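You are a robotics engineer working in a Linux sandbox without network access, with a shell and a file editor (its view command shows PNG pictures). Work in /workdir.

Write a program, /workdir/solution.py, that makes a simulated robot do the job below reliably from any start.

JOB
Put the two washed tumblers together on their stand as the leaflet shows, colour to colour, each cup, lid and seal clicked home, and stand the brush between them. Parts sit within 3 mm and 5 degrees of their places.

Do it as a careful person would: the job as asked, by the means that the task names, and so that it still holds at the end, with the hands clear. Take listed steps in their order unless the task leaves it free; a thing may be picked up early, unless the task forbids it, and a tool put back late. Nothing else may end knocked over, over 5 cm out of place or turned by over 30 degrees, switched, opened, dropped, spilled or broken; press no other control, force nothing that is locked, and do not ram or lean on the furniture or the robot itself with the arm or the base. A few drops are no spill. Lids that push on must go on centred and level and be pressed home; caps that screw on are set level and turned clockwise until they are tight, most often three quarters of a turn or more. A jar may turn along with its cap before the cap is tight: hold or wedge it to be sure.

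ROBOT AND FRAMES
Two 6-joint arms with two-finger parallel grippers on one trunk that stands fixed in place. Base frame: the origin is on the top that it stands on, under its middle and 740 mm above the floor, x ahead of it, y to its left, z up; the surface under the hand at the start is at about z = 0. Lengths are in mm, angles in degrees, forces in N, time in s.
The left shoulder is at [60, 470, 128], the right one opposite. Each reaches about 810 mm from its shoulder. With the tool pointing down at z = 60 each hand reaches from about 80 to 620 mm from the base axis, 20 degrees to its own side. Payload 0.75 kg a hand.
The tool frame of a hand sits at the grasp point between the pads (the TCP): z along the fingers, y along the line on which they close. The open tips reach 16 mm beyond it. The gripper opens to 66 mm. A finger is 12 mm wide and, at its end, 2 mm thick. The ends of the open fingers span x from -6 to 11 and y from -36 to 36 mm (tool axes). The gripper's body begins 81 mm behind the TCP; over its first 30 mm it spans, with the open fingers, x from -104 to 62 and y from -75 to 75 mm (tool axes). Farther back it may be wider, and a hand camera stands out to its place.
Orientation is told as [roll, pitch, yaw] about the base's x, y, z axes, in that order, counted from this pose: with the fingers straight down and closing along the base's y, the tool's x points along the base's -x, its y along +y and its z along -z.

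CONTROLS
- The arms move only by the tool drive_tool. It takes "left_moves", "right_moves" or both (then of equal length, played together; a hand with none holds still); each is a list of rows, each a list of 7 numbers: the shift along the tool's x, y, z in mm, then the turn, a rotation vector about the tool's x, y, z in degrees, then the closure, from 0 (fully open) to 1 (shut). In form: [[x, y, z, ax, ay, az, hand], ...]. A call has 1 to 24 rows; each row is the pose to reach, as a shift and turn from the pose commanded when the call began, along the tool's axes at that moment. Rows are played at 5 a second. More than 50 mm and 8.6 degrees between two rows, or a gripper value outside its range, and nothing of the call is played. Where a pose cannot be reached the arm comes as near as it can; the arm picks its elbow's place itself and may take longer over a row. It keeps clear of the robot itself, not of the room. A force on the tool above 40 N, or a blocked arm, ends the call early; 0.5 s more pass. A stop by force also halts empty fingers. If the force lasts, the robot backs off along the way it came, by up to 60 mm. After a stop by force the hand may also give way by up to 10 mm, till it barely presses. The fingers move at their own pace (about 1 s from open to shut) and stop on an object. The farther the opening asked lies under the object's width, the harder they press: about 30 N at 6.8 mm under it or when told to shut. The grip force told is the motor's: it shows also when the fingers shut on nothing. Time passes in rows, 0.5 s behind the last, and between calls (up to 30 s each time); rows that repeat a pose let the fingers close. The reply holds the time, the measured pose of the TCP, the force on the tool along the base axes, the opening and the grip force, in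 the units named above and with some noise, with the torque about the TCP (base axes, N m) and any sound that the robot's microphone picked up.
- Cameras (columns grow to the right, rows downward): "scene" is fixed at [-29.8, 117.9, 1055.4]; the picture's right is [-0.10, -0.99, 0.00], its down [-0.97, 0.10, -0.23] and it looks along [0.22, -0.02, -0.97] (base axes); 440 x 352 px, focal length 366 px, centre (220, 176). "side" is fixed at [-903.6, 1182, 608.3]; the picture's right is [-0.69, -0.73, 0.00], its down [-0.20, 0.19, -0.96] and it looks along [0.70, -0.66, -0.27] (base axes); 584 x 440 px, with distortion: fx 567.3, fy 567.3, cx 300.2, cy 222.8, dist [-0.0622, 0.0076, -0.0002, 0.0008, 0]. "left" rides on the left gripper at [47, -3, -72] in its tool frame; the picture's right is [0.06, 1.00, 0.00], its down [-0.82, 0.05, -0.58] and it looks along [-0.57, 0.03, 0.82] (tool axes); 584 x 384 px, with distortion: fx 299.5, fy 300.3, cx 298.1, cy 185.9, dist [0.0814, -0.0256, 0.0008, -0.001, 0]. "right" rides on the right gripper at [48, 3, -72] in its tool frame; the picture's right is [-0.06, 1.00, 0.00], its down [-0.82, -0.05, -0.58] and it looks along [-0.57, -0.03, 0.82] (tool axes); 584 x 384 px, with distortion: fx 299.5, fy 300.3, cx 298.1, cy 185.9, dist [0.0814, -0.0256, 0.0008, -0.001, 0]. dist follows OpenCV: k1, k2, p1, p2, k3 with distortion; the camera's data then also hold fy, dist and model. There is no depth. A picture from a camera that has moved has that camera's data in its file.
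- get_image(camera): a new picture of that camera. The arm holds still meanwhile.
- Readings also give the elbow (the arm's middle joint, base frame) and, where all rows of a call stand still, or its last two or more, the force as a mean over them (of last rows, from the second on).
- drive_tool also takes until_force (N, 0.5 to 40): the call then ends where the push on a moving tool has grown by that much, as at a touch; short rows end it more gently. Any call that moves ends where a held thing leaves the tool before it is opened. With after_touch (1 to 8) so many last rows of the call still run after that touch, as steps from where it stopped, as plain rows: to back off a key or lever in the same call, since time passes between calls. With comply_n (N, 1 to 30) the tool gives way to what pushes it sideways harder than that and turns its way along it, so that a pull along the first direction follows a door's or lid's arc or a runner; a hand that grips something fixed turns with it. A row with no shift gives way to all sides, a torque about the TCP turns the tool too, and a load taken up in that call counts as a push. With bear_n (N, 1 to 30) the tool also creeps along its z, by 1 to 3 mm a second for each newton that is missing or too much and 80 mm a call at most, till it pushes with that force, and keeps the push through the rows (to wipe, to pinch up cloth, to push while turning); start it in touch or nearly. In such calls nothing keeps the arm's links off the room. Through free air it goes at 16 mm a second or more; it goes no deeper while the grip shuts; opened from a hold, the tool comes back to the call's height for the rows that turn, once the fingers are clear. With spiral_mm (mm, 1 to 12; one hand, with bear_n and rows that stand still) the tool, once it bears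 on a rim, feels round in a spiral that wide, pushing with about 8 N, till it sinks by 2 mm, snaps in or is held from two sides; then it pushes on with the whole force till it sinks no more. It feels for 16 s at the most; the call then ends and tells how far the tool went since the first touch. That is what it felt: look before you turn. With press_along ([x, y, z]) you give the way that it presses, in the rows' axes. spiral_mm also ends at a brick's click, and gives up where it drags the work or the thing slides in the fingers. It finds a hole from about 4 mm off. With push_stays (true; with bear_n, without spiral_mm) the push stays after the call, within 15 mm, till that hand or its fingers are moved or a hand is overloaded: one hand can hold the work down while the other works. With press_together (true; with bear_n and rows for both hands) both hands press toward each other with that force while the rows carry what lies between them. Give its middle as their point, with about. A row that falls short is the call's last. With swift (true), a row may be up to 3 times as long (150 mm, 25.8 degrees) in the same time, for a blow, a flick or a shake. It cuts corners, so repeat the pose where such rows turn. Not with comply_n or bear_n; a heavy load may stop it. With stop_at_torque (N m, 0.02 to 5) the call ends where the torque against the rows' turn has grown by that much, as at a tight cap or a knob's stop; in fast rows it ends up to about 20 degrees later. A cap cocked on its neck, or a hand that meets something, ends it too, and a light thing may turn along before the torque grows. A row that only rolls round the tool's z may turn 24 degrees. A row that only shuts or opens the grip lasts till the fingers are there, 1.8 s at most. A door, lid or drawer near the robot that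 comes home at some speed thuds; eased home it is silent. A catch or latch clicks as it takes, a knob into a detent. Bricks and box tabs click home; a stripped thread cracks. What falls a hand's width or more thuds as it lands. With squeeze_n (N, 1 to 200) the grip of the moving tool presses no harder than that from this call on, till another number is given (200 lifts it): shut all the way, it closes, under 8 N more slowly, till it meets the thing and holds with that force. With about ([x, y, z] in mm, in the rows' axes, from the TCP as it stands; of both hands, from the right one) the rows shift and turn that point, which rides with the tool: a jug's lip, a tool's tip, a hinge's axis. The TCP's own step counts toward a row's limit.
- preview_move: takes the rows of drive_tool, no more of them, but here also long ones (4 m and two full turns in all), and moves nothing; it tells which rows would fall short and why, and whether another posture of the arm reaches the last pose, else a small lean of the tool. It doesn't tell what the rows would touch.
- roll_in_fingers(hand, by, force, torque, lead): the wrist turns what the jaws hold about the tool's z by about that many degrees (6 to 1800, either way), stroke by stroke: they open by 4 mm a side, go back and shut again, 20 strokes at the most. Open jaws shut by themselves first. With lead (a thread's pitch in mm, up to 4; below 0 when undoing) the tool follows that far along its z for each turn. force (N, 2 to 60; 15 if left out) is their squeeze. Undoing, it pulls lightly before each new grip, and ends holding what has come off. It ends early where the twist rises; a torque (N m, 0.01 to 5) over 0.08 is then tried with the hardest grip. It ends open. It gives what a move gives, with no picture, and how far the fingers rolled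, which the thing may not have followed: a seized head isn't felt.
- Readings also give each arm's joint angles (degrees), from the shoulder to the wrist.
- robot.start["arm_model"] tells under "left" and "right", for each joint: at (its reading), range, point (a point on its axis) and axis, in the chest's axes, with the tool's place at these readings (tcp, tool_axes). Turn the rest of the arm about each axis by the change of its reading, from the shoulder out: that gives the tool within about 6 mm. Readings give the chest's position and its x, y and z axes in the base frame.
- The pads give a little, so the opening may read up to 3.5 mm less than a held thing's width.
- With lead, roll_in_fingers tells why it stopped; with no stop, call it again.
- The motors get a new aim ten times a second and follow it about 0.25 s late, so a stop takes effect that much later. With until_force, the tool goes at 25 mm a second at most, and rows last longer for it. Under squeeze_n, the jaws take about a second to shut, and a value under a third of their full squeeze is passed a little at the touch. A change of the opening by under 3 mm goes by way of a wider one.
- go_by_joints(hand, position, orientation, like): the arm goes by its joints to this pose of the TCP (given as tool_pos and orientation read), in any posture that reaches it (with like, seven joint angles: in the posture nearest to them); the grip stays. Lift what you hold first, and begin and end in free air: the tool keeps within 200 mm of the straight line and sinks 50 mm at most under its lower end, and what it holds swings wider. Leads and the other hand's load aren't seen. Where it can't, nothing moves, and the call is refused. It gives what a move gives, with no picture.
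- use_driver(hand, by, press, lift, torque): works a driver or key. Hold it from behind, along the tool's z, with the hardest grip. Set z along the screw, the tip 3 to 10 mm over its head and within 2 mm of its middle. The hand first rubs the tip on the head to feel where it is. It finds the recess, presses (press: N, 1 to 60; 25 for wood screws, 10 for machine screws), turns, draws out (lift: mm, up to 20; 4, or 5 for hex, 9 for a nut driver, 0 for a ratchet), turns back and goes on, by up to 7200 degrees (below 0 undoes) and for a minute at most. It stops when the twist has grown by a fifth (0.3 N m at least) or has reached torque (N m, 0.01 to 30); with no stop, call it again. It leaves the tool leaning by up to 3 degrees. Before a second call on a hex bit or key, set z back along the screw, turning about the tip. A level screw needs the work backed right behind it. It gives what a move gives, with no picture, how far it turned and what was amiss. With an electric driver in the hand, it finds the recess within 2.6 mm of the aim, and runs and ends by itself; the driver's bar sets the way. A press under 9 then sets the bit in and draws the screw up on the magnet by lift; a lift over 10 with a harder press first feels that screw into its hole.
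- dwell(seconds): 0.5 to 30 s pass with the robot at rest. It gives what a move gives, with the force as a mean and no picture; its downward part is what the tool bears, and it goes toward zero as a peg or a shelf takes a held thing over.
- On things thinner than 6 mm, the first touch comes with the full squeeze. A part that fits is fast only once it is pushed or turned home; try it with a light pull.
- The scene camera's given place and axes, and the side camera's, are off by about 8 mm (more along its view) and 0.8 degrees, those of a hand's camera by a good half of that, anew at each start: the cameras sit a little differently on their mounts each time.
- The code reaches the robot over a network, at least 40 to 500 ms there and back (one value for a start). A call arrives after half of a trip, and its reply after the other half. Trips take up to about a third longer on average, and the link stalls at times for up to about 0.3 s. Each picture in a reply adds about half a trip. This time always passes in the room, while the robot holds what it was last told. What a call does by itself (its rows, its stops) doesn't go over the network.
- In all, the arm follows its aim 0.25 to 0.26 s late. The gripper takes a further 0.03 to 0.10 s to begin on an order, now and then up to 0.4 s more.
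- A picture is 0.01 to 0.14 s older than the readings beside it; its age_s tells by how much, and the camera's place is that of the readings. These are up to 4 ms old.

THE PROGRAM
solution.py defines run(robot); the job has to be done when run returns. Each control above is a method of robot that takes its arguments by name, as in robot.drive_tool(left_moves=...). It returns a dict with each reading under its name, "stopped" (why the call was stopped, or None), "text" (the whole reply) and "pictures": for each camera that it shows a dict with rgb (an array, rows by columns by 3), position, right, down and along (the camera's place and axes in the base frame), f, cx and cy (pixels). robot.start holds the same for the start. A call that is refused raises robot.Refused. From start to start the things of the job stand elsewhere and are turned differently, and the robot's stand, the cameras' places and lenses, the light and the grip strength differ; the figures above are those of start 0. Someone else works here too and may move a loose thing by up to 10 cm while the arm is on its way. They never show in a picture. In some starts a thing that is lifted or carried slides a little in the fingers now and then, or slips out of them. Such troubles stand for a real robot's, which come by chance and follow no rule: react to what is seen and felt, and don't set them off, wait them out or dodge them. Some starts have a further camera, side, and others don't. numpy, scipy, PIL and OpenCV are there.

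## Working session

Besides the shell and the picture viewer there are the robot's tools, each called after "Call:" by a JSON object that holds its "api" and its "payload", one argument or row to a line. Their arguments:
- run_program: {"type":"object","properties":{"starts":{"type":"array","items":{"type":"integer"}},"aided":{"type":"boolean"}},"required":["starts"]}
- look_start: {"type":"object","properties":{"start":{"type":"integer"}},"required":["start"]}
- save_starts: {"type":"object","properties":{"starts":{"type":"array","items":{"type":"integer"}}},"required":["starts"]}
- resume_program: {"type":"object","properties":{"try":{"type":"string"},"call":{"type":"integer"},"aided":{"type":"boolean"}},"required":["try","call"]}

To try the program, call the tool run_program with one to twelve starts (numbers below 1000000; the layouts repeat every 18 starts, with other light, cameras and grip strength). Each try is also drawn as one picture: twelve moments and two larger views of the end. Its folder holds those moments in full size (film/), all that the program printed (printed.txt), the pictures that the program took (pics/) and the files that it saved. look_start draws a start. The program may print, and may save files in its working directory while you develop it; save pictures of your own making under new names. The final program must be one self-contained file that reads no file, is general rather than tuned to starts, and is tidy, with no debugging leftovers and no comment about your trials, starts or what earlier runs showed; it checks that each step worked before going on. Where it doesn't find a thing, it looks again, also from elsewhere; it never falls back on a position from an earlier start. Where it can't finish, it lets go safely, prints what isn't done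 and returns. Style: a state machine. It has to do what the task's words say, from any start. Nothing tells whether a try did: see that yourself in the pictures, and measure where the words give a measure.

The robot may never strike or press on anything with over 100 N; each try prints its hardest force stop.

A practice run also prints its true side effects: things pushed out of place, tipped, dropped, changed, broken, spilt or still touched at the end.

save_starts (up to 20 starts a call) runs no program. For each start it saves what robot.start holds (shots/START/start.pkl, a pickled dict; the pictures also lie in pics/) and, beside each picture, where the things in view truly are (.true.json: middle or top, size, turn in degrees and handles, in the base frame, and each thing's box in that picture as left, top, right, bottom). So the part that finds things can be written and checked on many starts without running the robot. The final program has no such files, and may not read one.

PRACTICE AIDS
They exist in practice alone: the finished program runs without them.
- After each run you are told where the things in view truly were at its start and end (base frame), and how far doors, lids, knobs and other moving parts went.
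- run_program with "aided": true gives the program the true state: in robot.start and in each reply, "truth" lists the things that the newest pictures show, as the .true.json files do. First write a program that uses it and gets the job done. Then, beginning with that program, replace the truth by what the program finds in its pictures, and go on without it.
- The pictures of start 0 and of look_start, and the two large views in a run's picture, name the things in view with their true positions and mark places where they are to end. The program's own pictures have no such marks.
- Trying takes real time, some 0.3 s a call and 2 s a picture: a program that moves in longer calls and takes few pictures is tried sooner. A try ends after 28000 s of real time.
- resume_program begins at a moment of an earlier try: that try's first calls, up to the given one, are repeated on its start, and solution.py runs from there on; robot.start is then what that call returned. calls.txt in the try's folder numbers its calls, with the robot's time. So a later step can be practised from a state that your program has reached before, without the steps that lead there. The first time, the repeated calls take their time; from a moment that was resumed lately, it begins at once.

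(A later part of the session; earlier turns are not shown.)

```bash
cd /workdir && cat src/d_estimate.py && cat dev/instr.py
```

```text
# -------------------------------------------------------------- estimation

class Belief:
    """One Kalman filter over the errors of the arms and the poses of all things."""

    def __init__(self):
        self.nodes, self.cov = [], np.zeros((0, 0))

    def add(self, node, sigma):
        first = len(self.cov)
        self.cov = np.pad(self.cov, (0, len(sigma)))
        index = np.arange(first, len(self.cov))
        self.cov[index, index] = np.square(sigma)
        if node not in self.nodes:
            self.nodes.append(node)
        return index

    def update(self, jacobian, fit):
        cross = self.cov @ jacobian.T
        gain = cross @ np.linalg.inv(np.eye(6) + fit.information @ (jacobian @ cross + fit.noise))
        self.cov -= gain @ fit.information @ cross.T
        self.cov = (self.cov + self.cov.T) / 2
        for node in self.nodes:
            node.correct(gain @ fit.evidence)


class Node:
    """A frame whose pose on its parent (the table, if there is none) is being estimated."""

    def __init__(self, belief, parent=None, local=np.eye(4), sigma=(0,) * 6):
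        self.belief, self.parent, self.local = belief, parent, local
        self.index = belief.add(self, sigma)

    def frame(self):
        return self.parent.frame() @ self.local if self.parent else self.local

    def jacobian(self):
        columns = self.parent.jacobian() if self.parent else np.zeros((6, len(self.belief.cov)))
        columns[:, self.index] += adjoint(self.frame())
        return columns

    def correct(self, change):
        self.local = self.local @ step_pose(change[self.index])

    def doubt(self, sigma, about):
        """Covariance of the node's own step, for deviations told in the frame about."""
        spread = adjoint(inverse(self.frame()) @ about) * np.array(sigma)
        return spread @ spread.T

    def loosen(self, cov):
        self.belief.cov[np.ix_(self.index, self.index)] += cov

    def fade(self, share):
        self.belief.cov[self.index] *= share
        self.belief.cov[:, self.index] *= share


class Flange(Node):
    """The true tool frame: the joint readings plus their offsets and flex, and a small wandering rest."""
    WANDER = np.array([.5, .5, .4, .1, .1, .1])

    def __init__(self, belief, side, q):
        super().__init__(belief, sigma=self.WANDER)
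        self.side, self.q, self.error = side, q, np.zeros(12)
        self.error_index = belief.add(self, [1.5, 1.5, 1.5, 2, 2, 2.5, 0, .7, .7, .7, .7, 0])

    def offsets(self, q):
        return self.error[:6] + self.error[6:] * joint_load(self.side, q)

    def frame(self, q=None):
        q = self.q if q is None else q
        return forward(self.side, q + self.offsets(q)) @ self.local

    def readings_for(self, frame):
        q = backward(self.side, frame @ inverse(self.local))
        return None if q is None else q - self.offsets(q)

    def jacobian(self):
        columns = super().jacobian()
        twists = forward(self.side, self.q + self.offsets(self.q), True)[1]
        columns[:, self.error_index] = np.hstack([twists, twists * joint_load(self.side, self.q)])
        return columns

    def correct(self, change):
        super().correct(change)
        self.error = self.error + change[self.error_index]

    def moved_to(self, q):
        share = np.exp(-np.linalg.norm(q - self.q) / 15)
        self.q, self.local = q, step_pose(pose_step(self.local) * share)
        self.fade(share)
        self.loosen(np.diag((1 - share ** 2) * self.WANDER ** 2))
        drifting = self.error_index[:6]
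        self.belief.cov[drifting, drifting] += (1 - share) * .02 ** 2


class Thing(Node):
    """Something in the scene: known once found, missed when not where it was, fast when it cannot shift on its parent."""

    def __init__(self, belief, kind, colour, shape):
        super().__init__(belief)
        self.kind, self.colour, self.shape = kind, colour, shape
        self.name = f'{colour} {kind}'.strip()
        self.known = self.missed = self.fast = False
        self.pivot = pose(shape.middle)

    def put(self, parent, frame, sigma, pivot=None):
        """Starts the estimate afresh. Deviations are told about the pivot, along its axes."""
        self.parent, self.local = parent, inverse(parent.frame()) @ frame if parent else frame
        self.pivot = inverse(frame) @ (pose(apply(frame, self.shape.middle)) if pivot is None else pivot)
        self.known, self.missed, self.fast = True, False, False
        self.fade(0)
        self.loosen(self.spread(sigma))

    def spread(self, sigma):
        return self.doubt(sigma, self.frame() @ self.pivot)

    def lost(self):
        return not self.known or self.missed and self.parent is None

    def middle(self):
        return apply(self.frame(), self.shape.middle)

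    def loose(self):
        return self.parent is None and self.kind != 'stand'

    def held(self):
        return self.parent is not None and self.parent.kind == 'fingers'

    def rests_on(self, other):
        return self.parent is other or isinstance(self.parent, Thing) and self.parent.rests_on(other)


class View:
    """What a camera at some pose can see: hands are masked out, things hide each other."""

    def __init__(self, lens, camera, blocks, things):
        self.lens, self.camera = lens, camera
        self.mask = np.zeros(lens.size[::-1], np.uint8)
        for block in blocks:
            lens.cover(self.mask, apply(inverse(camera), block), 4)
        cv2.rectangle(self.mask, (0, 0), tuple(int(n) - 1 for n in lens.size), 1, 6)
        self.placed = [(thing, thing.frame()) for thing in things]

    def open_to_view(self, thing, frame, points):
        """Which points of the thing are in the picture and unhidden, and which are not hidden by itself."""
        eye = self.camera[:3, 3]
        seen = apply(inverse(self.camera) @ frame, points)
        local_eye = apply(inverse(frame), eye)
        free = ~np.any([piece.hides(points, local_eye) for piece in thing.shape.pieces], 0)
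        shown = free & (seen[:, 2] > 20) & (self.lens.lookup(self.mask[None], 0, self.lens.project(seen)) == 0)
        for other, at in self.placed:
            if other is not thing and shown.any():
                middle = apply(at, other.shape.middle) - eye
                sight = unit(apply(frame, points) - eye)
                near = shown & (np.linalg.norm(np.cross(sight, middle), axis=1) < other.shape.reach)
                if near.any():
                    there, its_eye = apply(inverse(at) @ frame, points[near]), apply(inverse(at), eye)
                    shown[near] = ~np.any([piece.hides(there, its_eye) for piece in other.shape.pieces], 0)
        return shown, free

    def edges(self, thing, frame):
        """The thing's edge points that show, their tangents and outward directions, and their share of its outline."""
        points, tangents, outward = thing.shape.edges(apply(inverse(frame), self.camera[:3, 3]))
        shown, free = self.open_to_view(thing, frame, points + .4 * outward)
        return points[shown], tangents[shown], outward[shown], shown.sum() / max(free.sum(), 1)

    def patches(self, thing, frame):
        points, paints, areas = thing.shape.patches(apply(inverse(frame), self.camera[:3, 3]))
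        shown = self.open_to_view(thing, frame, points)[0] if len(points) else []
        return points[shown], paints[shown], areas[shown]


class Fit:
    """Fits a thing's edges to a picture, from a guess with a covariance, and scores the result."""

    def __init__(self, picture, view, thing, frame, cov):
        self.picture, self.view, self.thing, self.frame = picture, view, thing, frame
        self.step, self.information, self.evidence = np.zeros(6), np.zeros((6, 6)), np.zeros(6)
        self.relative = inverse(view.camera) @ frame
        self.scale = picture.lens.focal[0] / max(apply(self.relative, thing.shape.middle)[2], 50)
        error = adjoint(pose(thing.shape.middle)) * np.repeat([.15 + .35 / self.scale, .15], 3)
        self.noise = error @ error.T            # what a picture is off by, however well it is fitted
        self.cov = cov + self.noise
        self.edge = self.paint = self.score = 0.
        self.paints_seen = 0
        self.sample()

    def result(self):
        return self.frame @ step_pose(self.step)

    def sample(self):
        self.points, self.tangents, self.outward, self.shown = self.view.edges(self.thing, self.result())
        self.usable = len(self.points) >= 12

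    def pixels(self, points):
        return self.picture.lens.project(apply(self.relative @ step_pose(self.step), points))

    def outline(self):
        pixels = self.pixels(self.points)
        return pixels, unit(self.pixels(self.points + .5 * self.tangents) - pixels)[:, ::-1] * [1, -1]

    def jacobian(self, points, directions):
        """How far the points move along picture directions, per step of the thing."""
        relative = self.relative @ step_pose(self.step)
        seen = apply(relative, points)
        pull = np.c_[directions, -(directions * seen[:, :2]).sum(1) / seen[:, 2]]
        pull = (pull * self.picture.lens.focal[0] / seen[:, 2:]) @ relative[:3, :3]
        return np.c_[pull, np.radians(np.cross(points, pull))]

    def search(self, effort=1.):
        """Tries poses drawn from the covariance, ever closer round the best; returns that one's merit."""
        picture, lookup = self.picture, self.picture.lens.lookup
        few = slice(None, None, len(self.points) // 60 + 1)
        pixels, normals = (x[few] for x in self.outline())
        layers = np.round(np.arctan2(normals[:, 1], normals[:, 0]) / np.pi * picture.DIRECTIONS).astype(int)
        patches, paints, areas = self.view.patches(self.thing, self.result())
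        some = slice(None, None, len(patches) // 30 + 1)
        points = np.vstack([self.points[few], patches[some]])
        values, vectors = np.linalg.eigh(self.cov)
        root = vectors * np.sqrt(np.maximum(values, 0))
        motion = self.jacobian(np.repeat(points, 2, 0), np.tile(np.eye(2), (len(points), 1))) @ root
        _, sizes, modes = np.linalg.svd(motion / np.sqrt(len(points)), full_matrices=False)
        if sizes[0] < 1.2:
            return 1.
        motion, start = (motion @ modes.T).T.astype(np.float32), self.pixels(points).astype(np.float32)
        count = int(np.clip(effort * 20 * np.prod(1 + sizes / 2.5), 150, 6000 * effort))
        random, best = np.random.default_rng(0), np.zeros((1, 6))
        for level, spread in ((1, 1.4), (1, np.minimum(3.5 / sizes, .7)), (0, np.minimum(2 / sizes, .5)),
                              (0, np.minimum(1 / sizes, .3))):
            tries = np.vstack([best, best[np.arange(count) % len(best)] + random.normal(size=(count, 6)) * spread])
            moved = start + (tries.astype(np.float32) @ motion).reshape(len(tries), -1, 2)
            merit = lookup(picture.edges[level], layers % picture.DIRECTIONS, moved[:, :len(pixels)]).mean(1)
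            if len(patches):
                share = lookup(picture.paints, paints[some], moved[:, len(pixels):]) @ areas[some] / areas[some].sum()
                merit = merit * (.1 + share)
            merit = merit * np.exp(-.015 * (tries ** 2).sum(1))
            best, count = tries[np.argsort(-merit)[:count // 60 + 2]], max(count // 2, 150)
        self.step = self.step + root @ modes.T @ best[0]
        self.sample()
        return merit.max()

    def refine(self):
        """Draws the outline onto the nearest edges.

        Shading makes a thing look thicker or thinner, so its girth at either end is fitted along with its pose.
        """
        blur, swell = np.hypot(.2, .12 * self.scale), np.zeros(2)
        for reach in (7, 5, 4, 3, 2, 2, 1.5):
            if reach in (4, 1.5):
                self.sample()
            if not self.usable:
                return self
            pixels, normals = self.outline()
            along = np.clip(self.points[:, 2:] / self.thing.shape.height, 0, 1)
            girth = np.sign(((self.pixels(self.points + .3 * self.outward) - pixels) * normals).sum(1, keepdims=True))
            girth = girth * np.c_[along, 1 - along] * blur * self.thing.shape.girth_doubt
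            bias = np.clip(girth @ swell, -3 * blur, 3 * blur)
            offsets, found = self.picture.nearest_edges(pixels + normals * bias[:, None], normals, reach)
            jacobian = self.jacobian(self.points, normals)
            weights = found / (1 + (offsets / (blur + .15 * reach)) ** 2) ** 2 / blur ** 2 * 20 / (len(pixels) + 20)
            to_swell = np.linalg.solve(np.eye(2) + girth.T * weights @ girth, girth.T * weights)
            weighted = jacobian.T * weights - jacobian.T * weights @ girth @ to_swell
            wanted = offsets + bias + jacobian @ self.step
            self.information, self.evidence = weighted @ jacobian, weighted @ wanted
            self.step = self.cov @ np.linalg.solve(np.eye(6) + self.information @ self.cov, self.evidence)
            swell = to_swell @ (wanted - jacobian @ self.step)
        self.edge = np.mean(found & (np.abs(offsets) < .55 + 1.2 * blur))
        points, paints, areas = self.view.patches(self.thing, self.result())
        match = self.picture.lens.lookup(self.picture.paints, paints, self.pixels(points))
        self.paint = match @ areas / areas.sum() if len(points) > 3 else 1.
        self.paints_seen = np.sum(np.bincount(paints, match) > 2.5)
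        astray = self.thing.parent is None and min(self.ends(), default=1) < .2
        self.score = 0. if astray else self.edge * min(1., self.paint / .75)
        return self

    def ends(self):
        """For each end of a rod that shows, how clearly the paint stops there."""
        eye = inverse(self.relative @ step_pose(self.step))[:3, 3]
        for paint, height, way in self.thing.shape.ends:
            points = np.outer(height + way * np.array([-13, -10, -7, 6, 9, 12]), UP)
            if self.view.open_to_view(self.thing, self.result(), points + 9 * unit(eye - points))[0].all():
                share = self.picture.lens.lookup(self.picture.paints, PAINTS.index(paint), self.pixels(points))
                yield share[:3].mean() - share[3:].mean()

    def solve(self):
        """The fit from the best of a search; or from the guess itself, if a strong edge near by misled the search."""
        direct = copy.copy(self)
        if self.usable:
            self.search()
        return self if self.refine().score > .7 else max(self, direct.refine(), key=lambda fit: fit.score)


# ======== dev instrumentation ========
import pickle,time,io,os,zlib
np.set_printoptions(precision=2,suppress=True,linewidth=200)
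TRUTH={'stand':'tumbler stand','leaflet':'leaflet','brush':'straw brush'}
for _c in COLOURS:
    for _k,_n in dict(boot='silicone boot',cup='tumbler',lid='tumbler lid',seal='straw seal',straw='straw').items(): TRUTH[f'{_c} {_k}']=f'{_c} {_n}'
_NS=globals()
class _P(pickle.Pickler):
    def persistent_id(s,o):
        if isinstance(o,type) and _NS.get(o.__name__) is o and o.__module__==_NS['__name__']: return ('cls',o.__name__)
        if isinstance(o,_Spy): return ('robot',)
class _Spy:
    def __init__(s,robot): s._r=robot; s.start=robot.start; s.Refused=robot.Refused; s.n=0; s.clock=0; s.truth={}; s.log=[]; s.note(robot.start)
    def note(s,r):
        s.clock=r.get('clock',s.clock)
        if 'truth' in r:
            t=r['truth']; s.truth={x['name']:x for x in (t['things'] if isinstance(t,dict) else t)}
    def __getattr__(s,k):
        f=getattr(s._r,k)
        def g(**kw):
            s.n+=1; r=f(**kw); s.note(r); s.log.append((s.n,k,kw,{a:b for a,b in r.items() if a!='pictures'}))
            if k!='get_image':
                side='left' if 'left_moves' in kw or kw.get('hand')=='left' else 'right'; job=s.job; ex=''
                if job.part and TRUTH[job.part.name] in s.truth:
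                    t=s.truth[TRUTH[job.part.name]]; ex=f"true {[int(v) for v in t['centre']]} t{t['tilt']}"
                    if job.arm and job.arm.held and job.arm.side==side and _ST['state'] in('aim','insert','release'):
                        ex+=f' rel {_rel(job,s)}'
                if _ST['state'] in LOUD or r['stopped'] or r.get('heard'):
                    _log(f'      #{s.n} t{s.clock:.0f} {side[0]} z{r[side+"_tool_pos"][2]:.1f} F{r[side+"_contact_force"]} w{r[side+"_grip_width"]} {ex} {r["stopped"] or ""} {str(r.get("heard","")).upper()}')
            elif r.get('heard'): _log('      HEARD in picture',r['heard'])
            return r
        return g
_ST={'n':0,'state':''}
_F=open('log.txt','w')
_print=print
def _log(*a): _print(*a,file=_F,flush=True)
def print(*a): _log('!!',*a); _print(f'[{_ST["spy"].n} {_ST["state"]}]',*a)
def _bottom(t,h):
    return np.array(t['centre'])
def _rel(job,spy):
    """true middle of the part relative to its true place"""
    p=job.part; sup=job.planner.support(p); a,b=spy.truth.get(TRUTH[p.name]),spy.truth.get(TRUTH[sup.name])
    if not(a and b): return ''
    if sup.kind=='stand': at=np.array(b['centre'])*[1,1,0]+turn(2,b['yaw'])@(RING_AT[p.colour] if p.colour else TUBE_AT)
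    else: at=np.array(b['centre'])+UP*(HANDLING[p.kind].seat-sup.shape.height/2)
    return np.round(np.array(a['centre'])-UP*p.shape.height/2-at).astype(int).tolist()
def _snap(job,name,extra=None):
    b=io.BytesIO(); _P(b).dump((job,extra)); open(name,'wb').write(zlib.compress(b.getvalue(),1))
def overlay(scene,arm,data,fits,scale=1,label=''):
    im=cv2.resize(data['rgb'][::-1,::-1,::-1],None,fx=scale,fy=scale,interpolation=cv2.INTER_CUBIC).copy(); view=scene.view(arm); W=arm.lens.size-1
    cs,_=cv2.findContours(view.mask[::-1,::-1].copy(),cv2.RETR_LIST,cv2.CHAIN_APPROX_SIMPLE); cv2.drawContours(im,[(c*scale).astype(np.int32) for c in cs],-1,(90,90,0),1)
    for t in scene.things:
        if not t.known: continue
        pts,_,_,sh=view.edges(t,t.frame())
        if not len(pts): continue
        u=(W-arm.lens.project(apply(inverse(view.camera)@t.frame(),pts))+.5)*scale-.5; f=fits.get(t); col=(255,0,255) if f else (0,0,255) if t.missed else (0,255,255)
        for p in u: cv2.circle(im,tuple(np.round(p*16).astype(int).tolist()),8,col,-1,cv2.LINE_AA,4)
        cv2.putText(im,t.kind[:3]+(f' {f.edge*100:.0f}/{f.paint*100:.0f}/{f.shown*100:.0f}' if f else ''),tuple(np.clip(u.min(0)-[0,3],[0,10],None).astype(int).tolist()),0,.38,(0,255,0),1,cv2.LINE_AA)
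    if scene.leaflet.frame is not None:
        f=apply(inverse(view.camera),scene.leaflet.face()[[0,1,3,2]])
        for a,b in zip(f,np.roll(f,1,0)):
            P=np.linspace(a,b,40); P=P[P[:,2]>30]
            for p in (W-arm.lens.project(P))*scale: cv2.circle(im,tuple(np.clip(p,-99,9999).astype(int).tolist()),1,(255,255,0),-1)
    cv2.putText(im,label,(4,im.shape[0]-5),0,.45,(0,255,255),1,cv2.LINE_AA)
    return im
def _short(t): return t.colour[:1]+t.kind[:3]
def run(robot):
    spy=_ST['spy']=_Spy(robot); job=spy.job=Job(spy); st=_ST; t00=time.process_time(); first=dict(spy.truth)
    shoot,study,survey=Scene.shoot,Scene.study,Scene.survey
    def myshoot(scene,arm,data=None):
        shot=shoot(scene,arm,data); st['n']+=1; shot.n=st['n']
        _snap(job,f'look_{shot.n:03d}.pkz',(arm.side,shot.data,(),{},spy.truth)); return shot
    def mystudy(scene,shot,*a):
        t0=time.process_time(); fits=study(scene,shot,*a); dt=time.process_time()-t0; n=shot.n; arm=shot.arm
        cv2.imwrite(f'ov_{n:03d}.jpg',overlay(scene,arm,shot.data,fits,1,f'{n} {arm.side} {st["state"]} {job.part.name if job.part else ""}'),[1,92])
        out=[]
        for t in scene.things:
            if t in fits or (t.known and t.missed):
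                e=np.round(t.middle()-spy.truth[TRUTH[t.name]]['centre']).astype(int).tolist() if TRUTH[t.name] in spy.truth else ''
                out.append(f'{_short(t)}:'+(f'{fits[t].score*100:.0f}' if t in fits else 'MISS')+str(e).replace(' ',''))
        if out or st['state']!='survey': _log(f'    look {n} {arm.side} {dt:.1f}s',' '.join(out))
        return fits
    Scene.shoot,Scene.study=myshoot,mystudy
    def wrap(name):
        f=getattr(Job,name)
        def g(s):
            st['state']=name; ex=''
            if name=='approach': ex=f'{s.arm.side} lean {s.plan.lean} cost {s.plan.cost:.0f} spot {None if s.plan.spot is None else s.plan.spot[:2,3]}'
            if name in('release','insert') and s.arm.held:
                fr=s.arm.frame()@s.part.local; ex=f"est {fr[:3,3]-s.destination()[0][:3,3]} axis {np.degrees(fr[:2,2])} true {_rel(s,spy)}"
            if name in('lift','tighten'): ex=f"pad off {apply(s.arm.frame(),PAD)-apply(s.pick_frame(),PAD)}"
            if name=='choose' and s.part and s.planner.seated(s.part): ex=f'true {_rel(s,spy)} home {s.part in s.home} doubted {[p.name for p in s.doubted]}'
            _log(f'  [{spy.n} t{spy.clock:.0f}] {name} {s.part.name if s.part else ""} {ex}')
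            return f(s)
        g.__name__=name; setattr(Job,name,g)
    for name in STATES:
        if hasattr(Job,name): wrap(name)
    try: job.run()
    finally:
        pickle.dump(spy.log,open('log.pkl','wb')); _snap(job,'end.pkz'); print('cpu',round(time.process_time()-t00),'clock',spy.clock,'looks',st['n'])
STATES='survey choose search prepare approach grasp tighten lift carry aim insert release check recover withdraw let_go inspect finish'.split()
LOUD=('insert','grasp','release','tighten','aim','lift')
```

```bash
cd /workdir && cat src/a_geometry.py src/c_picture.py src/e_arm.py
```

```text
import contextlib
import copy
import functools
import re
from dataclasses import dataclass, replace

import cv2
import numpy as np
from scipy.sparse.csgraph import dijkstra
from scipy.spatial.transform import Rotation

# ---------------------------------------------------------------- geometry

UP = np.array([0., 0., 1.])
FINGERS_DOWN = np.diag([-1., 1., -1.])


def unit(v):
    return v / np.maximum(np.linalg.norm(v, axis=-1, keepdims=True), 1e-9)


def turn(axis, degrees):
    """Rotation matrix about coordinate axis 0, 1 or 2."""
    c, s = np.cos(np.radians(degrees)), np.sin(np.radians(degrees))
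    i, j = (axis + 1) % 3, (axis + 2) % 3
    m = np.eye(3)
    m[i, i], m[i, j], m[j, i], m[j, j] = c, -s, s, c
    return m


def pose(position=(0, 0, 0), rotation=None):
    m = np.eye(4)
    m[:3, 3] = position
    if rotation is not None:
        m[:3, :3] = rotation
    return m


def inverse(m):
    return pose(-m[:3, :3].T @ m[:3, 3], m[:3, :3].T)


def apply(m, points):
    return np.asarray(points, float) @ m[:3, :3].T + m[:3, 3]


def raised(m, dz):
    return pose(UP * dz) @ m


def step_pose(step):
    """Pose of a six-vector: shift in mm, then rotation vector in degrees."""
    return pose(step[:3], cv2.Rodrigues(np.radians(step[3:]).astype(float))[0])


def pose_step(m):
    return np.r_[m[:3, 3], Rotation.from_matrix(m[:3, :3]).as_rotvec(degrees=True)]


def adjoint(m):
    """Carries a small six-vector step from frame m into the frame that m is given in."""
    (x, y, z), r = np.radians(m[:3, 3]), m[:3, :3]
    a = np.zeros((6, 6))
    a[:3, :3] = a[3:, 3:] = r
    a[:3, 3:] = np.array([[0, -z, y], [z, 0, -x], [-y, x, 0]]) @ r
    return a


def bearing(v):
    return np.degrees(np.arctan2(v[1], v[0]))


def angle_between(a, b):
    return np.degrees(np.arccos(np.clip(unit(a) @ unit(b), -1, 1)))


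def leaning(heading, lean):
    """Tool rotation with level jaws, the fingers leaning from straight down toward heading."""
    return turn(2, heading) @ turn(1, -lean) @ FINGERS_DOWN


# -------------------------------------------------------------- kinematics

SHOULDER = {'left': np.array([60., 470., 128.]), 'right': np.array([60., -470., 128.])}
JOINT_SIGN = {'left': np.array([-1., 1, 1, -1, 1, -1]), 'right': np.ones(6)}
JOINT_AXIS = (2, 1, 1, 2, 1, 2)
LINKS = np.array([[0, 0, 0], [59.55, 0, 300], [0, 0, 0], [0, 0, 300], [0, 0, 0], [0, 0, 199.7]])
JOINT_LOW = np.array([-170., -95., 22., -168., 12., -170.])
JOINT_HIGH = np.array([170., 65., 165., 168., 121., 170.])


def forward(side, q, twists=False):
    """Tool pose for joint angles; on request also each joint's step per degree."""
    p, r, columns = SHOULDER[side], np.eye(3), []
    for axis, sign, angle, link in zip(JOINT_AXIS, JOINT_SIGN[side], q, LINKS):
        if twists:
            columns.append(adjoint(pose(p, r))[:, 3 + axis] * sign)
        r = r @ turn(axis, sign * angle)
        p = p + r @ link
    return (pose(p, r), np.array(columns).T) if twists else pose(p, r)


def backward(side, tool):
    """Joint angles for a tool pose (elbow up, wrist bent forward), or None out of reach."""
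    upper, fore = np.linalg.norm(LINKS[1]), LINKS[3, 2]
    crook = np.arctan2(LINKS[1, 0], LINKS[1, 2])
    wrist = tool[:3, 3] - tool[:3, 2] * LINKS[5, 2] - SHOULDER[side]
    c = (wrist @ wrist - upper ** 2 - fore ** 2) / (2 * upper * fore)
    if abs(c) > 1:
        return None
    bend = np.arccos(c)
    lift = np.arctan2(np.hypot(*wrist[:2]), wrist[2]) - np.arctan2(fore * np.sin(bend), upper + fore * c)
    arm = np.r_[bearing(wrist), np.degrees([lift - crook, bend + crook])]
    m = (turn(2, arm[0]) @ turn(1, arm[1] + arm[2])).T @ tool[:3, :3]
    hand = np.degrees([np.arctan2(m[1, 2], m[0, 2]), np.arccos(np.clip(m[2, 2], -1, 1)),
                       np.arctan2(m[2, 1], -m[2, 0])])
    return np.r_[arm, hand] * JOINT_SIGN[side]


def elbow_at(side, q):
    return SHOULDER[side] + turn(2, q[0] * JOINT_SIGN[side][0]) @ turn(1, q[1]) @ LINKS[1]


def joint_margin(q):
    return -1. if q is None else min((q - JOINT_LOW).min(), (JOINT_HIGH - q).min())


def joint_load(side, q):
    """Rough share of the arm's weight that each joint bears."""
    elbow = turn(2, q[0] * JOINT_SIGN[side][0]) @ turn(1, q[1] + q[2])
    hand = np.cross(forward(side, q)[:3, 2], -UP)
    pitch = hand @ (elbow @ turn(2, q[3] * JOINT_SIGN[side][3]))[:, 1]
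    fore = np.sin(np.radians(q[1] + q[2]))
    return np.array([0, .55 * np.sin(np.radians(q[1] + 11)) + .35 * fore + .1 * pitch,
                     .75 * fore + .25 * pitch, hand @ elbow[:, 2] * JOINT_SIGN[side][3], pitch, 0])


# ---------------------------------------------------------------- pictures

def camera_pose(data):
    u, _, vt = np.linalg.svd(np.c_[data['right'], data['down'], data['along']])
    return pose(data['position'], u @ vt)


class Lens:
    def __init__(self, data):
        self.size = np.array(data['rgb'].shape[1::-1])
        self.focal = np.array([data['f'], data.get('fy', data['f'])])
        self.centre = np.array([data['cx'], data['cy']])
        self.dist = np.array(data.get('dist', np.zeros(5)), float)

    def project(self, points):
        xy = points[..., :2] / np.maximum(points[..., 2:], 1)
        x, y = xy[..., 0], xy[..., 1]
        k1, k2, p1, p2, k3 = self.dist
        r2 = np.minimum(x * x + y * y, 2.5)
        skew = np.stack([2 * p1 * x * y + p2 * (r2 + 2 * x * x), 2 * p2 * x * y + p1 * (r2 + 2 * y * y)], -1)
        bent = xy * (1 + r2 * (k1 + r2 * (k2 + r2 * k3)))[..., None] + skew * (r2 < 2.5)[..., None]
        return bent * self.focal + self.centre

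    def rays(self, pixels):
        flat = cv2.undistortPoints(((pixels - self.centre) / self.focal).reshape(-1, 1, 2), np.eye(3), self.dist)
        return np.c_[flat[:, 0], np.ones(len(flat))]

    def cover(self, mask, points, grow):
        """Fills the outline of camera-frame points into the mask, grown by some pixels."""
        points = points[points[:, 2] > 8]
        if len(points) > 2:
            hull = cv2.convexHull(np.clip(self.project(points), -5000, 5000).round().astype(np.int32))
            cv2.fillConvexPoly(mask, hull, 1)
            cv2.polylines(mask, [hull], True, 1, 2 * grow)

    def lookup(self, maps, layers, pixels):
        """Values of stacked maps at the pixels; the maps' border stands for all that lies outside."""
        at = np.clip(pixels + .5, 0, self.size - 1).astype(int)
        return maps[layers, at[..., 1], at[..., 0]]


class Picture:
    """A picture's paint masks and edges."""
    DIRECTIONS, GAMMA = 8, 1.6
    OPPONENT = np.array([[20 / 3] * 3, [30, -30, 0], [0, 30, -30]], np.float32).T

    def __init__(self, data):
        self.lens = Lens(data)
        smooth = cv2.GaussianBlur(data['rgb'].astype(np.float32), (0, 0), .7) + 4
        chroma = -np.diff(np.log(smooth), axis=2)
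        light = smooth.mean(2)
        usable = (light > 25) & (light < 235)
        grey = np.zeros(2)
        for spread in (.4, .15, .08):
            plain = usable & (np.linalg.norm(chroma - grey, axis=2) < spread)
            grey = np.median(chroma[plain], axis=0) if plain.any() else grey
        red, yellow = np.moveaxis(chroma - grey, 2, 0)
        self.light = light
        standing_out = light / cv2.blur(light, (41, 41))
        ridge = light / cv2.morphologyEx(light, cv2.MORPH_OPEN, np.ones((41, 41), np.uint8))
        neutral = (.35 - np.hypot(red, yellow)) / .1
        washed_out = (smooth.max(2) > 252) & (smooth.min(2) < 235)
        red = red * (1 + 1.5 * washed_out)
        paints = np.array([(-red - .1) / .12, np.minimum((red - .17) / .12, (yellow - .04) / .1),
                           np.minimum((red + yellow - .2) / .2, (.55 - red) / .1), neutral,
                           np.minimum(np.minimum(standing_out - 1.05, ridge - 1.2) / .15, neutral),
                           np.minimum((.97 - standing_out) / .12, neutral)])
        paints[:2] = np.maximum(paints[:2], .58 * (smooth.min(2) > 235))        # glare may hide either colour
        self.paints = self.framed(np.clip(paints, 0, 1))
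        balance = np.exp([-grey[0], 0, grey[1]]).astype(np.float32)
        self.linear = cv2.GaussianBlur(((data['rgb'] + np.float32(4)) * balance) ** self.GAMMA, (0, 0), .7)
        opponent = np.sqrt(smooth * balance) @ self.OPPONENT
        dx, dy = (cv2.Sobel(opponent, cv2.CV_32F, *order, scale=1 / 8) for order in ((1, 0), (0, 1)))
        total = (dx * dx + dy * dy).sum(2) + 1e-6
        self.grain = max(float(np.sqrt(np.median(total))), .8)
        strength = np.sqrt(np.clip((np.sqrt(total) / self.grain - 2) / 6, 0, 1))
        layers = []
        for a in np.arange(self.DIRECTIONS) * np.pi / self.DIRECTIONS:
            share = ((dx * np.float32(np.cos(a)) + dy * np.float32(np.sin(a))) ** 2).sum(2) / total
            layers.append(strength * np.clip(share * 5 - 3.7, 0, 1))
        self.edges = [self.framed(np.array([cv2.GaussianBlur(layer, (0, 0), blur) for layer in layers]))
                      for blur in (1., 3.)]

    @staticmethod
    def framed(maps):
        maps[:, [0, -1]] = maps[:, :, [0, -1]] = 0
        return maps

    def nearest_edges(self, pixels, normals, reach):
        """For each pixel the offset along its normal to the likeliest edge, and whether there is one.

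        The edge is sought in nearly linear light, where blur does not shift it.
        """
        offsets = np.arange(-reach - 1, reach + 1.01, .5)
        line = pixels[:, None] + normals[:, None] * offsets[:, None]
        values = 0
        for aside in (-1, 0, 1):
            at = (line + aside * (normals[:, None, ::-1] * [1, -1])).astype(np.float32)
            values = values + cv2.remap(self.linear, at, None, cv2.INTER_LINEAR, borderMode=cv2.BORDER_REPLICATE) / 3
        power = .5 / self.GAMMA
        values = power * values * values.mean(1, keepdims=True) ** (power - 1) @ self.OPPONENT
        slope = np.linalg.norm(values[:, 2:] - values[:, :-2], axis=2) / self.grain
        before, here, after = slope[:, :-2], slope[:, 1:-1], slope[:, 2:]
        offsets = offsets[2:-2]
        merit = ((here >= after) & (here > before) & (here > 2.5)) * np.minimum(here, 15)
        merit = merit * np.exp(-1.4 * (offsets / reach) ** 2)
        best = np.arange(len(pixels)), merit.argmax(1)
        fine = .25 * (before[best] - after[best]) / np.minimum(before[best] - 2 * here[best] + after[best], -1e-6)
        return offsets[best[1]] + fine, merit[best] > 0


# -------------------------------------------------------------------- arms

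PAD = np.array([3.4, 0, 11])        # where the fingers bear on a part, in their frame


class Trouble(Exception):
    """A step did not go as planned."""


class Link:
    """Passes calls on to the robot, hands the readings to the arms and keeps the sounds that were heard."""

    def __init__(self, robot):
        self.robot, self.arms, self.sounds = robot, {}, []

    def call(self, control, **arguments):
        try:
            reply = getattr(self.robot, control)(**arguments)
        except self.robot.Refused as refusal:
            raise Trouble(f'{control} was refused: {refusal}') from refusal
        self.sounds += re.findall('snap|pop', str(reply.get('heard', '')))
        if control != 'get_image':
            stopped = reply['stopped'] or 'out of reach' in reply['text']
            for arm in self.arms.values():
                arm.read(reply)
                arm.aim_known &= not stopped
            if stopped:
                raise Trouble(reply['stopped'] or 'out of reach')
        return reply


class Arm:
    """One arm: its readings, the estimate of its true pose, and its motion."""
    OPEN = 66.
    # reading minus command after a joint has last moved down or up its scale, in degrees
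    LAG = np.array([[.2, .5, .9, .25, .35, .2], [-.2, .1, 0., -.25, -.25, -.2]])
    SLACK = np.array([.06, .1, .06, .04, .04, .1])      # smaller turns are not worth making
    GIVE = np.array([.2, .125, .15, .6, .5, 1.])        # degrees per N m

    def __init__(self, link, side, belief):
        self.link, self.side = link, side
        self.closure, self.held = 0., None
        self.learned = np.zeros((2, 6))
        self.read(link.robot.start)
        self.aim, self.aim_known = self.q - self.lag(self.q).mean(0), False
        data = link.robot.start['pictures'][side]
        self.lens, self.mount = Lens(data), inverse(forward(side, self.q)) @ camera_pose(data)
        self.flange = Flange(belief, side, self.q)
        self.camera = Node(belief, self.flange, self.mount, (3.2, 3.2, 5.5, .5, .5, .5))
        self.fingers = Thing(belief, 'fingers', '', finger_shape(self.OPEN))
        self.fingers.put(self.flange, self.flange.frame(), (.8, .3, .8, .3, .3, .3), self.flange.frame())

    def read(self, reply):
        def told(name):
            return reply[f'{self.side}_{name}']
        rotation = Rotation.from_euler('xyz', told('orientation'), degrees=True).as_matrix() @ FINGERS_DOWN
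        self.q = np.delete(told('joint angles'), 2)
        self.q = self.sharpened(pose(told('tool_pos'), rotation))
        self.width, self.force = told('grip_width'), np.array(told('contact_force'))

    def sharpened(self, tool):
        """The joint readings, made to agree with the more finely told tool pose."""
        near, twists = forward(self.side, self.q, True)
        weight = np.r_[[.4] * 3, np.ones(3), [.2] * 6]
        rows = np.vstack([adjoint(inverse(near)) @ twists, np.eye(6)]) * weight[:, None]
        wanted = np.r_[pose_step(inverse(near) @ tool), np.zeros(6)] * weight
        return self.q + np.linalg.lstsq(rows, wanted, rcond=None)[0]

    def frame(self, q=None):
        """Where the fingers truly are at these readings."""
        return self.flange.frame(self.q if q is None else q) @ self.fingers.local

    def solve(self, frame):
        """The readings at which the fingers truly are at the frame, or None."""
        q = self.flange.readings_for(frame @ inverse(self.fingers.local))
        return q if joint_margin(q) > 0 else None

    def camera_at(self, frame):
        return frame @ inverse(self.fingers.local) @ self.camera.local

    def blocks(self, frame, width=None):
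        return [apply(frame, block) for block in hand_blocks(self.width if width is None else width)]

    def body(self, q, width=OPEN, load=None):
        """Points on the hand, its load and the forearm at readings q, and the berth that each should keep."""
        frame, (points, berth) = self.frame(q), hand_points(round(width))
        load = np.zeros((0, 3)) if load is None else load
        forearm = np.linspace(apply(frame, (0, 0, -200)), elbow_at(self.side, q), 7)
        return (np.vstack([apply(frame, np.vstack([points, load])), forearm]),
                np.r_[berth, np.zeros(len(load)), np.full(len(forearm), 45)])

    def lag(self, q):
        lag = self.LAG + self.learned
        lag[0, 1] += 1.4 * joint_load(self.side, q)[1]
        return lag

    def send(self, aims, **options):
        """Plays joint commands as rows."""
        for first in range(0, len(aims), 24):
            some, base = aims[first:first + 24], inverse(forward(self.side, self.aim))
            rows = [[*pose_step(base @ forward(self.side, aim)).tolist(), self.closure] for aim in some]
            self.link.call('drive_tool', **{self.side + '_moves': rows}, **options)
            self.aim = some[-1]

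    def anchor(self):
        """Makes the robot's commanded pose known again, after the start or a stop."""
        if not self.aim_known:
            self.aim = self.q - self.lag(self.q).mean(0)
            tool = forward(self.side, self.aim)
            angles = Rotation.from_matrix(tool[:3, :3] @ FINGERS_DOWN).as_euler('xyz', degrees=True)
            self.link.call('go_by_joints', hand=self.side, position=tool[:3, 3].tolist(),
                           orientation=angles.tolist(), like=np.insert(self.q, 2, 0).tolist())
            self.aim_known = True

    def rows_along(self, aims, pace, ease):
        """Spaces commands along a chain of joint commands: fast in the middle, slow at the ends."""
        steps = [pose_step(inverse(forward(self.side, a)) @ forward(self.side, b)) for a, b in zip(aims, aims[1:])]
        travelled = np.cumsum([0] + [max(np.linalg.norm(s[:3]), 5.8 * np.linalg.norm(s[3:]), 1e-3) for s in steps])
        marks = [0.]
        while marks[-1] < travelled[-1]:
            marks.append(marks[-1] + min(ease, pace, max(12., .6 * (travelled[-1] - marks[-1]))))
            ease *= 2.2
        marks = travelled[-1] * (1 - np.array(marks[-2::-1]) / marks[-1])
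        return list(np.array([np.interp(marks, travelled, joint) for joint in np.transpose(aims)]).T)

    def move(self, *legs, pace=42., ease=8., learn=True):
        """Goes along chains of joint readings, leading each joint by the lag of the way it turns."""
        self.anchor()
        start, q, aim, rows = self.q, self.q, self.aim, []
        way = np.full(6, -1)
        for leg in legs:
            aims = [aim]
            aim = np.r_[q[0] - self.lag(q)[:, 0].mean(), aim[1:]]
            for goal in leg:
                pieces = int(np.abs(goal - q).max() / 3) + 1
                turning = np.abs(goal - q) > self.SLACK
                way = np.where(turning, goal > q, way)
                for share in np.arange(1, pieces + 1) / pieces:
                    between = q + (goal - q) * share
                    aim = np.where(turning, between - self.lag(between)[way, range(6)], aim)
                    aims.append(aim)
                q = np.where(turning, goal, q)
            rows += self.rows_along(aims, pace, ease)
        self.send(rows)
        for joint in np.flatnonzero((np.abs(self.q - start) > .1) & (way >= 0) & learn):
            self.learned[way[joint], joint] += .6 * np.clip(self.q[joint] - q[joint], -.6, .6)

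    def straight(self, goal, start=None):
        """Joint readings along the straight line to the goal, or None if some are out of reach."""
        start = self.frame() if start is None else start
        step = pose_step(inverse(start) @ goal)
        pieces = int(max(np.linalg.norm(step[:3]), 4 * np.linalg.norm(step[3:])) / 15) + 1
        chain = [self.solve(start @ step_pose(step * i / pieces)) for i in range(1, pieces + 1)]
        return None if any(q is None for q in chain) else chain

    def glide(self, goal, pace=20., ease=3., learn=True):
        chain = self.straight(goal)
        if chain is None:
            raise Trouble(f'the {self.side} hand cannot reach its goal')
        self.move(chain, pace=pace, ease=ease, learn=learn)

    def creep(self, point, target):
        """Brings a point that rides on the fingers to a target near by.

        The big joints stick when they turn back. So the arm only sinks, by the elbow alone where the shoulder
        would have to rise for it, and the wrist does the sideways part.
        """
        off, twists = target - apply(self.frame(), point), self.twists(target)
        sinking = np.array([0, 0, min(off[2], 0), 0, 0, 0])
        step = np.linalg.solve(twists, sinking)
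        if step[1] < 0:
            step = np.r_[0, 0, np.linalg.solve(twists[2:, 2:], sinking[2:])]
        aside = off[:2] - twists[:2] @ step
        if np.hypot(*aside) > .4:
            step[3:5] += np.clip(np.linalg.lstsq(twists[:2, 3:5], aside, rcond=.15)[0], -1, 1)
        self.move([self.q + step], pace=10., ease=4., learn=False)

    def settle(self, goal, point, tolerance):
        """Comes to rest with a point that rides on the fingers over its place in the goal."""
        self.glide(goal)
        for _ in range(4):
            off = apply(goal, point) - apply(self.frame(), point)
            if np.hypot(*off[:2]) > 3.5 or off[2] > 2.5:
                self.glide(raised(goal, 7 * (off[2] > 2.5)))
            elif np.hypot(*off[:2]) > tolerance or off[2] < -1.5:
                self.creep(point, apply(goal, point))
            else:
                break

    def twists(self, point):
        """How a point on the hand moves and turns per degree of each joint."""
        return adjoint(pose(-point)) @ forward(self.side, self.q + self.flange.offsets(self.q), True)[1]

    def push(self, rest, force):
        """Commands the soft joints so far beyond the rest command that the fingers bear down with a force."""
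        lever = self.twists(apply(self.frame(), PAD))[2]
        self.send([rest - self.GIVE * np.degrees(force * lever) / 1000])

    def relax(self):
        """Takes all load off what the fingers touch."""
        self.anchor()
        self.send(self.rows_along([self.aim, self.q - self.lag(self.q).mean(0)], 25., 25.))

    def set_fingers(self, width, squeeze=200.):
        self.anchor()
        self.closure = float(np.clip(1 - width / self.OPEN, 0, 1))
        self.send([self.aim] * 2, squeeze_n=squeeze)
```

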